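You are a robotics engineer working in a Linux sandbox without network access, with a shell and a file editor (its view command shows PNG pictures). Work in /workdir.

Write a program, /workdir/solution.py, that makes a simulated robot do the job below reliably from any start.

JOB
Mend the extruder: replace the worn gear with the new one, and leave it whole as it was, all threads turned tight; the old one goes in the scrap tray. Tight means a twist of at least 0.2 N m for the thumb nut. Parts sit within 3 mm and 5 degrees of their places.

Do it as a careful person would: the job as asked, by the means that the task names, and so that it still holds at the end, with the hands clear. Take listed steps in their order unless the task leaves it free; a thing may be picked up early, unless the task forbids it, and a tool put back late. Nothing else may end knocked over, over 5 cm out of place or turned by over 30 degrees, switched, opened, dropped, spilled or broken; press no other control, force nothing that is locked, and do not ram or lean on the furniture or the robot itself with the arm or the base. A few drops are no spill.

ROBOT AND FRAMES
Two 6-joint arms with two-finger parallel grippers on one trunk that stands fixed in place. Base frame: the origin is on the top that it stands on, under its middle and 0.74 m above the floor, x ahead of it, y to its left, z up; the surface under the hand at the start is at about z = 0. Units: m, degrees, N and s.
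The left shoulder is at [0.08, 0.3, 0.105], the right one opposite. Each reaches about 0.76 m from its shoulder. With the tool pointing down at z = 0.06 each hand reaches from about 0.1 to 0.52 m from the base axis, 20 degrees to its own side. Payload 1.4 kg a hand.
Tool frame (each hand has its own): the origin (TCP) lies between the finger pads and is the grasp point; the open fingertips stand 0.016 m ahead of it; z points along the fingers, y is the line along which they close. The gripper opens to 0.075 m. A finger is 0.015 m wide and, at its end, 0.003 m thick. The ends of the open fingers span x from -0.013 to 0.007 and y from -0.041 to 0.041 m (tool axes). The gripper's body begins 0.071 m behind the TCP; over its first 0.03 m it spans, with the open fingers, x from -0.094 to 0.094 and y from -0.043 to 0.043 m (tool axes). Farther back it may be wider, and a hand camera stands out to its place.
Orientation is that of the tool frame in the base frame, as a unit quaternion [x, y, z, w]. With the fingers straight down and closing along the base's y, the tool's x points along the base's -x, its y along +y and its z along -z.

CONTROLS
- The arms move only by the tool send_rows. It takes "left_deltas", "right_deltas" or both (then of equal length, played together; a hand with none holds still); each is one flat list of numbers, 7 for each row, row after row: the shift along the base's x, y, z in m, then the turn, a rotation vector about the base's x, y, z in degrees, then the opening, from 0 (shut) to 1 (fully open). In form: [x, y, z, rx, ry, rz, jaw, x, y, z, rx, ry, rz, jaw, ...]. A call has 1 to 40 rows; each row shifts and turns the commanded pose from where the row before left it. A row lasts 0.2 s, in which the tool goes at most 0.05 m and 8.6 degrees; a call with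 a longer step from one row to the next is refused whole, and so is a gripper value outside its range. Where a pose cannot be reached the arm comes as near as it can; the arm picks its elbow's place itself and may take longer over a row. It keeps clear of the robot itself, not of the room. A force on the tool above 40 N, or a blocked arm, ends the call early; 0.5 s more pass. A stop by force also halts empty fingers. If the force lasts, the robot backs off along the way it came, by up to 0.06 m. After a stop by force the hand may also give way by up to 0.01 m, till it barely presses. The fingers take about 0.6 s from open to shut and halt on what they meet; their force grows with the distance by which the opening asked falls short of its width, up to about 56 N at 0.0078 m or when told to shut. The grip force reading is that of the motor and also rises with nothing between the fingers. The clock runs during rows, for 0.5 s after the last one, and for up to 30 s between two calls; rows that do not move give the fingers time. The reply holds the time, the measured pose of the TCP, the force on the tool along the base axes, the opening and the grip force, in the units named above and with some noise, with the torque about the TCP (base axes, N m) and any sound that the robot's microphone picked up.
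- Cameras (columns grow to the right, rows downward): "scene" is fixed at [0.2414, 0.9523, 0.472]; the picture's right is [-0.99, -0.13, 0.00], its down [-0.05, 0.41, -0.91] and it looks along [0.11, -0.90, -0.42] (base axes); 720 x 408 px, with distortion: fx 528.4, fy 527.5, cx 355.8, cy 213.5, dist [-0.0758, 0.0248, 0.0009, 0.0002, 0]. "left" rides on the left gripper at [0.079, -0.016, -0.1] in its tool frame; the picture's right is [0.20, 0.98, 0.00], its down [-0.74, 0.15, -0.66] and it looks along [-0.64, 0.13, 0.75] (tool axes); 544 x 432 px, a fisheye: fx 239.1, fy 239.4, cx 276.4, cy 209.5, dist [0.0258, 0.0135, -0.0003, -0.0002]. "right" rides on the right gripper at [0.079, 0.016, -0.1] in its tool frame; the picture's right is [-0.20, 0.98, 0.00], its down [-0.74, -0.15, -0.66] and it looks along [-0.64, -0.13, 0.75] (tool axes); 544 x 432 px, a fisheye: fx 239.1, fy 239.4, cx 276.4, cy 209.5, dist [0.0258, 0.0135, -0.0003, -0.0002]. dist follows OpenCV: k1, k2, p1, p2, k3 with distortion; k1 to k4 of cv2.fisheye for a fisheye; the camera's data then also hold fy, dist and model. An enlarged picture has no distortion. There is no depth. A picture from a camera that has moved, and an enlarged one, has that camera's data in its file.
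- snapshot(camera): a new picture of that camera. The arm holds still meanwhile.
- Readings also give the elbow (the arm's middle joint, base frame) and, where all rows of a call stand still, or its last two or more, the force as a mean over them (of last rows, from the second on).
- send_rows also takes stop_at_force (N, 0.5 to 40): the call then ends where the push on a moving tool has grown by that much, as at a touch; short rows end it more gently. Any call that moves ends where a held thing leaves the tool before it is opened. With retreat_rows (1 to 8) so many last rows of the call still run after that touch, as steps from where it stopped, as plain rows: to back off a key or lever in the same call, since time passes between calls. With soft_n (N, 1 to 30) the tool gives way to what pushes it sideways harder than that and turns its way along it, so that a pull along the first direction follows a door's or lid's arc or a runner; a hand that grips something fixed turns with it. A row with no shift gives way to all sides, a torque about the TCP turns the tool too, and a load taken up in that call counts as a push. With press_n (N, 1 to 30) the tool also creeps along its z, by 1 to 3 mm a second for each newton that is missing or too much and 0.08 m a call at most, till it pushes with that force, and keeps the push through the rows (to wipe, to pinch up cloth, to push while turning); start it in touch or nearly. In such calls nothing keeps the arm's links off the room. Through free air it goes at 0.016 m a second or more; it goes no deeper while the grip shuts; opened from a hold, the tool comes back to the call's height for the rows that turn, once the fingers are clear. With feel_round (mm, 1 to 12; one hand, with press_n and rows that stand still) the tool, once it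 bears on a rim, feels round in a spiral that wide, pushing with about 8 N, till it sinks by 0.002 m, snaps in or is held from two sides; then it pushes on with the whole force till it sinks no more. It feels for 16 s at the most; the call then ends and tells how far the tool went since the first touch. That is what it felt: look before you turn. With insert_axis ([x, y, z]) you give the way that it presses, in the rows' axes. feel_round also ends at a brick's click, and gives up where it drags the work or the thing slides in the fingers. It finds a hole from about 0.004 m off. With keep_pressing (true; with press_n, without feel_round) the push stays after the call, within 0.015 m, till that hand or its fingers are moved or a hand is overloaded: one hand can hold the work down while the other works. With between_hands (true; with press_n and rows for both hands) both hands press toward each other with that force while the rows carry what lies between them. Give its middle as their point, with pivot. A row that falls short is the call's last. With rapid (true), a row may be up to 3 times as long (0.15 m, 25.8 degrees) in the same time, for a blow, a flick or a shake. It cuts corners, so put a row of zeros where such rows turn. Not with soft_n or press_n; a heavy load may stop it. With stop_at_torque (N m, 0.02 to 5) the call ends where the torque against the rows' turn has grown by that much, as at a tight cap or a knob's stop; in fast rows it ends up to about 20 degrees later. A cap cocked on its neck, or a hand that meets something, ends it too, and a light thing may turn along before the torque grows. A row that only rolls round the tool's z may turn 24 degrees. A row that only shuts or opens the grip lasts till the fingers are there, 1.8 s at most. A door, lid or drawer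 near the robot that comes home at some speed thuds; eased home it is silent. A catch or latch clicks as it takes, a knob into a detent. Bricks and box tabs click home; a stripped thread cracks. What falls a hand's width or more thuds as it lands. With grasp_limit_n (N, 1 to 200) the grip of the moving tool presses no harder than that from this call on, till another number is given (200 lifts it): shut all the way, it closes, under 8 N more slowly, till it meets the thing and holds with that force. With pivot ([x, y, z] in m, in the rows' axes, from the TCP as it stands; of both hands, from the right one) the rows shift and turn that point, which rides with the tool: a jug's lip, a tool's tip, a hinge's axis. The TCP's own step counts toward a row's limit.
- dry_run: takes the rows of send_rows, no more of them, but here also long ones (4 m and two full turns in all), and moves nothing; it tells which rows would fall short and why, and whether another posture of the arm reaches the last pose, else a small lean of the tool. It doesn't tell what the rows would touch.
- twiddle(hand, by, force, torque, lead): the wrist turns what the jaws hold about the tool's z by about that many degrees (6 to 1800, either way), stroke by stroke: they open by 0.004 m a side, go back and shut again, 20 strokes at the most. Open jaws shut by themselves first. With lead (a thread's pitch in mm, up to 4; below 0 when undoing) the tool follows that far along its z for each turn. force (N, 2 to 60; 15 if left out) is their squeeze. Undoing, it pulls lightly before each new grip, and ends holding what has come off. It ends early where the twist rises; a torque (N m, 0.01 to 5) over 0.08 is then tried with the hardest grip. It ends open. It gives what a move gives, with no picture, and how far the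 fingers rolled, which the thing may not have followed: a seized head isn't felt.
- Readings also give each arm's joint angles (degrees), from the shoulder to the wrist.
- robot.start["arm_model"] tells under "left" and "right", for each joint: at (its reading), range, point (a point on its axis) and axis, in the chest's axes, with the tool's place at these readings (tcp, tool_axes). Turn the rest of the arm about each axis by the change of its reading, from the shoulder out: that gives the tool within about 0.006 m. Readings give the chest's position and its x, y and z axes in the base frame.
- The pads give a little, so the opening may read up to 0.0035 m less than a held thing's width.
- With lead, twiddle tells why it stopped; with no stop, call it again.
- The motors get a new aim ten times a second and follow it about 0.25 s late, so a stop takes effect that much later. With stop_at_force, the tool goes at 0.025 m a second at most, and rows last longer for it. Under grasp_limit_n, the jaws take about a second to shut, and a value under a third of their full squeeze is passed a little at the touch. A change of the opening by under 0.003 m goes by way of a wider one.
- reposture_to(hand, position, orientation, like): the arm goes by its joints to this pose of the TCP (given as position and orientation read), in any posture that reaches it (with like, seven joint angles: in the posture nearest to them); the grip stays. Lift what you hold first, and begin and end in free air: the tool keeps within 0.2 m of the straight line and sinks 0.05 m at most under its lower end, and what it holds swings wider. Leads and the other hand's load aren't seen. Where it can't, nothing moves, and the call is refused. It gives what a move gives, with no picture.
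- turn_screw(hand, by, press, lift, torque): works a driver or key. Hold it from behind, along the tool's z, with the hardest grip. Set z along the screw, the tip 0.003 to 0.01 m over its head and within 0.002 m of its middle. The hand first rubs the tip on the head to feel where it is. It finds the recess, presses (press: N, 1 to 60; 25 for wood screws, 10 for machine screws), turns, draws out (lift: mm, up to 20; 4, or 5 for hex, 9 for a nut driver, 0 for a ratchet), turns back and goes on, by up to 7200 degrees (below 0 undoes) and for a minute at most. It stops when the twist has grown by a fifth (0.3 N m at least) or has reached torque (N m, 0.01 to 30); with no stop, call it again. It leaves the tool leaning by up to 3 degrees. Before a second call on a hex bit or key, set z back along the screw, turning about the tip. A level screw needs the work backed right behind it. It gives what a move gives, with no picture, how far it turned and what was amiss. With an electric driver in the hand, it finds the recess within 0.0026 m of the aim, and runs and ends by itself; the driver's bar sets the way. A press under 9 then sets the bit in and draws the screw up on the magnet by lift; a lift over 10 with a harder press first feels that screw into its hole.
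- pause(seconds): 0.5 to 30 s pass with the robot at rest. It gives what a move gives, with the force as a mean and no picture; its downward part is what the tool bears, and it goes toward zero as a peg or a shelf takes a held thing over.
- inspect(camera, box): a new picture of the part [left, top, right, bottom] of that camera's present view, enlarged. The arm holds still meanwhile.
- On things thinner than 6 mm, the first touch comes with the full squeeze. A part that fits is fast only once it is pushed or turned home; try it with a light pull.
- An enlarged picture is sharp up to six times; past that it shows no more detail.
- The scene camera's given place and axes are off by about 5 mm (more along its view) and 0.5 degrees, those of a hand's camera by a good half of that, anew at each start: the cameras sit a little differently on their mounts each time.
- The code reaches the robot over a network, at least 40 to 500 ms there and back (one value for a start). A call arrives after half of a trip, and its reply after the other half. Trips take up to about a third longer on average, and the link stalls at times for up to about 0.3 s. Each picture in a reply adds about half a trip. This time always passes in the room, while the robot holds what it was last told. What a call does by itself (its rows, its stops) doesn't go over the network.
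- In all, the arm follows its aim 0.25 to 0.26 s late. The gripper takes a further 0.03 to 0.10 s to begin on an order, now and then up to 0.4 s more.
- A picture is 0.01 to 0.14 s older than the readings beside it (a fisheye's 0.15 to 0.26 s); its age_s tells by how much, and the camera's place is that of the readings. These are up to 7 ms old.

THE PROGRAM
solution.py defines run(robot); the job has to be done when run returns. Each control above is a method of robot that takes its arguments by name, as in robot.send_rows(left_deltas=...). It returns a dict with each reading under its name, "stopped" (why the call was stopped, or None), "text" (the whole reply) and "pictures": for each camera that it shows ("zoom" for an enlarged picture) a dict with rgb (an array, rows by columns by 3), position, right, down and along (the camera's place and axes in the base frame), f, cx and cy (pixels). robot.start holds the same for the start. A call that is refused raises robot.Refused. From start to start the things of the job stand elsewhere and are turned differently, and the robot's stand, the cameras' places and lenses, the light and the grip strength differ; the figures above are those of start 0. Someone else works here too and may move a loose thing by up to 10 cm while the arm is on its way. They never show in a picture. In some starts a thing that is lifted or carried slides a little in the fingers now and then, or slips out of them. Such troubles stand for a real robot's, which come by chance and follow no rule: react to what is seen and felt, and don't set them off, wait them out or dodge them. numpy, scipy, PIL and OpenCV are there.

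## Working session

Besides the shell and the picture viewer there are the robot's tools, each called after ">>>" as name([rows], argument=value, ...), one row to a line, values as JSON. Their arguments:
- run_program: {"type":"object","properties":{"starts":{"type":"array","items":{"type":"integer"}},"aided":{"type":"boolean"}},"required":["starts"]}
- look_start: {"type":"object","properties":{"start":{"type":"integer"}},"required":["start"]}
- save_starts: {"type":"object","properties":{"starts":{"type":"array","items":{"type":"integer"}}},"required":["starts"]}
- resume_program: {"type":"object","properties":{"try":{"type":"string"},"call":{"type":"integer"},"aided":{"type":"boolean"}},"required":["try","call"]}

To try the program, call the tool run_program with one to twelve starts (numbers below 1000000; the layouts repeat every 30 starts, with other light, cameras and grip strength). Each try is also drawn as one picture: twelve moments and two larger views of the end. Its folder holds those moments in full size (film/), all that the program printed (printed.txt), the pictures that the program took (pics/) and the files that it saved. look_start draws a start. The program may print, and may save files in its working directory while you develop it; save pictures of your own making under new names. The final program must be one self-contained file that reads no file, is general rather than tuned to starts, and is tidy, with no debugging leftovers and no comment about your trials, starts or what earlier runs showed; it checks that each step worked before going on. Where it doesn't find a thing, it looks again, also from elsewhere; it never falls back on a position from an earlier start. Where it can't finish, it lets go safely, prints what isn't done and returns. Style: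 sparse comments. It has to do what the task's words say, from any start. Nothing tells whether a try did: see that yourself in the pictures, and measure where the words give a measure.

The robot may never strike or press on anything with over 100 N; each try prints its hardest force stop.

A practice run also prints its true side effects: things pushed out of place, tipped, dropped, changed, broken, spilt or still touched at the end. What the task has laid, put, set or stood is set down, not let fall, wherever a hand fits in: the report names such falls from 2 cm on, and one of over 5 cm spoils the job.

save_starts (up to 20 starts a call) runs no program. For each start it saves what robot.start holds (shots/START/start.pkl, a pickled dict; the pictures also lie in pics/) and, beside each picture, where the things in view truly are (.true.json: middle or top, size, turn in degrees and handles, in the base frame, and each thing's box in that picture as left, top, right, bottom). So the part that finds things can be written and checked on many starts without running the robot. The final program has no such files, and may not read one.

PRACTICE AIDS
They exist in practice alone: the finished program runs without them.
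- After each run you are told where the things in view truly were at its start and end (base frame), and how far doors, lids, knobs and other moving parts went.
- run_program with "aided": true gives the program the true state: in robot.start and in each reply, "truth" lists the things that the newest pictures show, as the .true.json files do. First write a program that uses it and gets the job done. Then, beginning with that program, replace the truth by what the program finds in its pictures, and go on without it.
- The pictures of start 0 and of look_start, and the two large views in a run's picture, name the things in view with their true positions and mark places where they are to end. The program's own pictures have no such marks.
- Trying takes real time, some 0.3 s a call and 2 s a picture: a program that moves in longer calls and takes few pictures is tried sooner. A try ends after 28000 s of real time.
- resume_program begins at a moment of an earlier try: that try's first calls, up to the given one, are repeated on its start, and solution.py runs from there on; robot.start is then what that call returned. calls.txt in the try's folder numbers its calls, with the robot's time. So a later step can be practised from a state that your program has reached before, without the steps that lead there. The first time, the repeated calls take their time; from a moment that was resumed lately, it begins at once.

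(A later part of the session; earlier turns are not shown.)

>>> resume_program(try="030_start407185", call=367)

```text
start 407185: the program ran to its end; ended at 980 s after 82 calls; force stops 0; side effects: none; picture: runs/031_start407185/film.png
truly, at the start (base frame, m): idler bearing middle [0.336, 0.05, 0.049], turned 180.0 degrees; new gear middle [0.41, 0.227, 0.011], turned 34.0 degrees; extruder cover middle [0.35, 0.05, 0.066], turned -180.0 degrees; thumb nut middle [0.39, 0.05, 0.079], turned -180.0 degrees; thumb nut middle [0.31, 0.05, 0.079], turned -180.0 degrees; worn gear middle [0.362, 0.05, 0.049], turned 180.0 degrees; scrap tray top [0.57, 0.02, 0.004], turned 180.0 degrees; leaflet middle [0.389, -0.171, 0.133], turned 178.0 degrees; scrap tray middle [0.57, 0.02, 0.015], turned 180.0 degrees; filament reel middle [0.8, -0.31, 0.033], turned 180.0 degrees
truly, at the end (base frame, m): idler bearing middle [0.336, 0.05, 0.049], turned 180.0 degrees; new gear middle [0.362, 0.05, 0.049], turned 64.0 degrees; extruder cover middle [0.35, 0.05, 0.066], turned -180.0 degrees; thumb nut middle [0.39, 0.05, 0.079], turned -66.0 degrees; thumb nut middle [0.31, 0.05, 0.079], turned 37.0 degrees; worn gear middle [0.542, 0.019, 0.015], turned 180.0 degrees; scrap tray top [0.571, 0.02, 0.004], turned 180.0 degrees; leaflet middle [0.389, -0.171, 0.133], turned 178.0 degrees; scrap tray middle [0.571, 0.02, 0.015], turned 180.0 degrees; filament reel middle [0.8, -0.31, 0.033], turned 180.0 degrees
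first thumb nut idle [ 0.02  0.01 -0.03 -0.01 -0.03 -0.03] undo [-0.36 -0.38 -0.36 -0.31 -0.3  -0.29 -0.27 -0.27 -0.23 -0.21 -0.15 -0.12
 -0.11 -0.1  -0.06 -0.11 -0.06 -0.04 -0.06 -0.03]
second thumb nut idle [-0.02 -0.05 -0.01 -0.04 -0.03 -0.05] undo [-0.34 -0.29 -0.35 -0.25 -0.24 -0.2  -0.2  -0.15 -0.11 -0.17 -0.12 -0.11
 -0.1  -0.1  -0.08 -0.05 -0.05 -0.06  0.01 -0.04]
```

```bash
cd /workdir && cp sol_028.py solution.py && cmp solution.py runs/030_start407185/solution.py && echo "restored, identical to the tested file"
```

```text
restored, identical to the tested file
```

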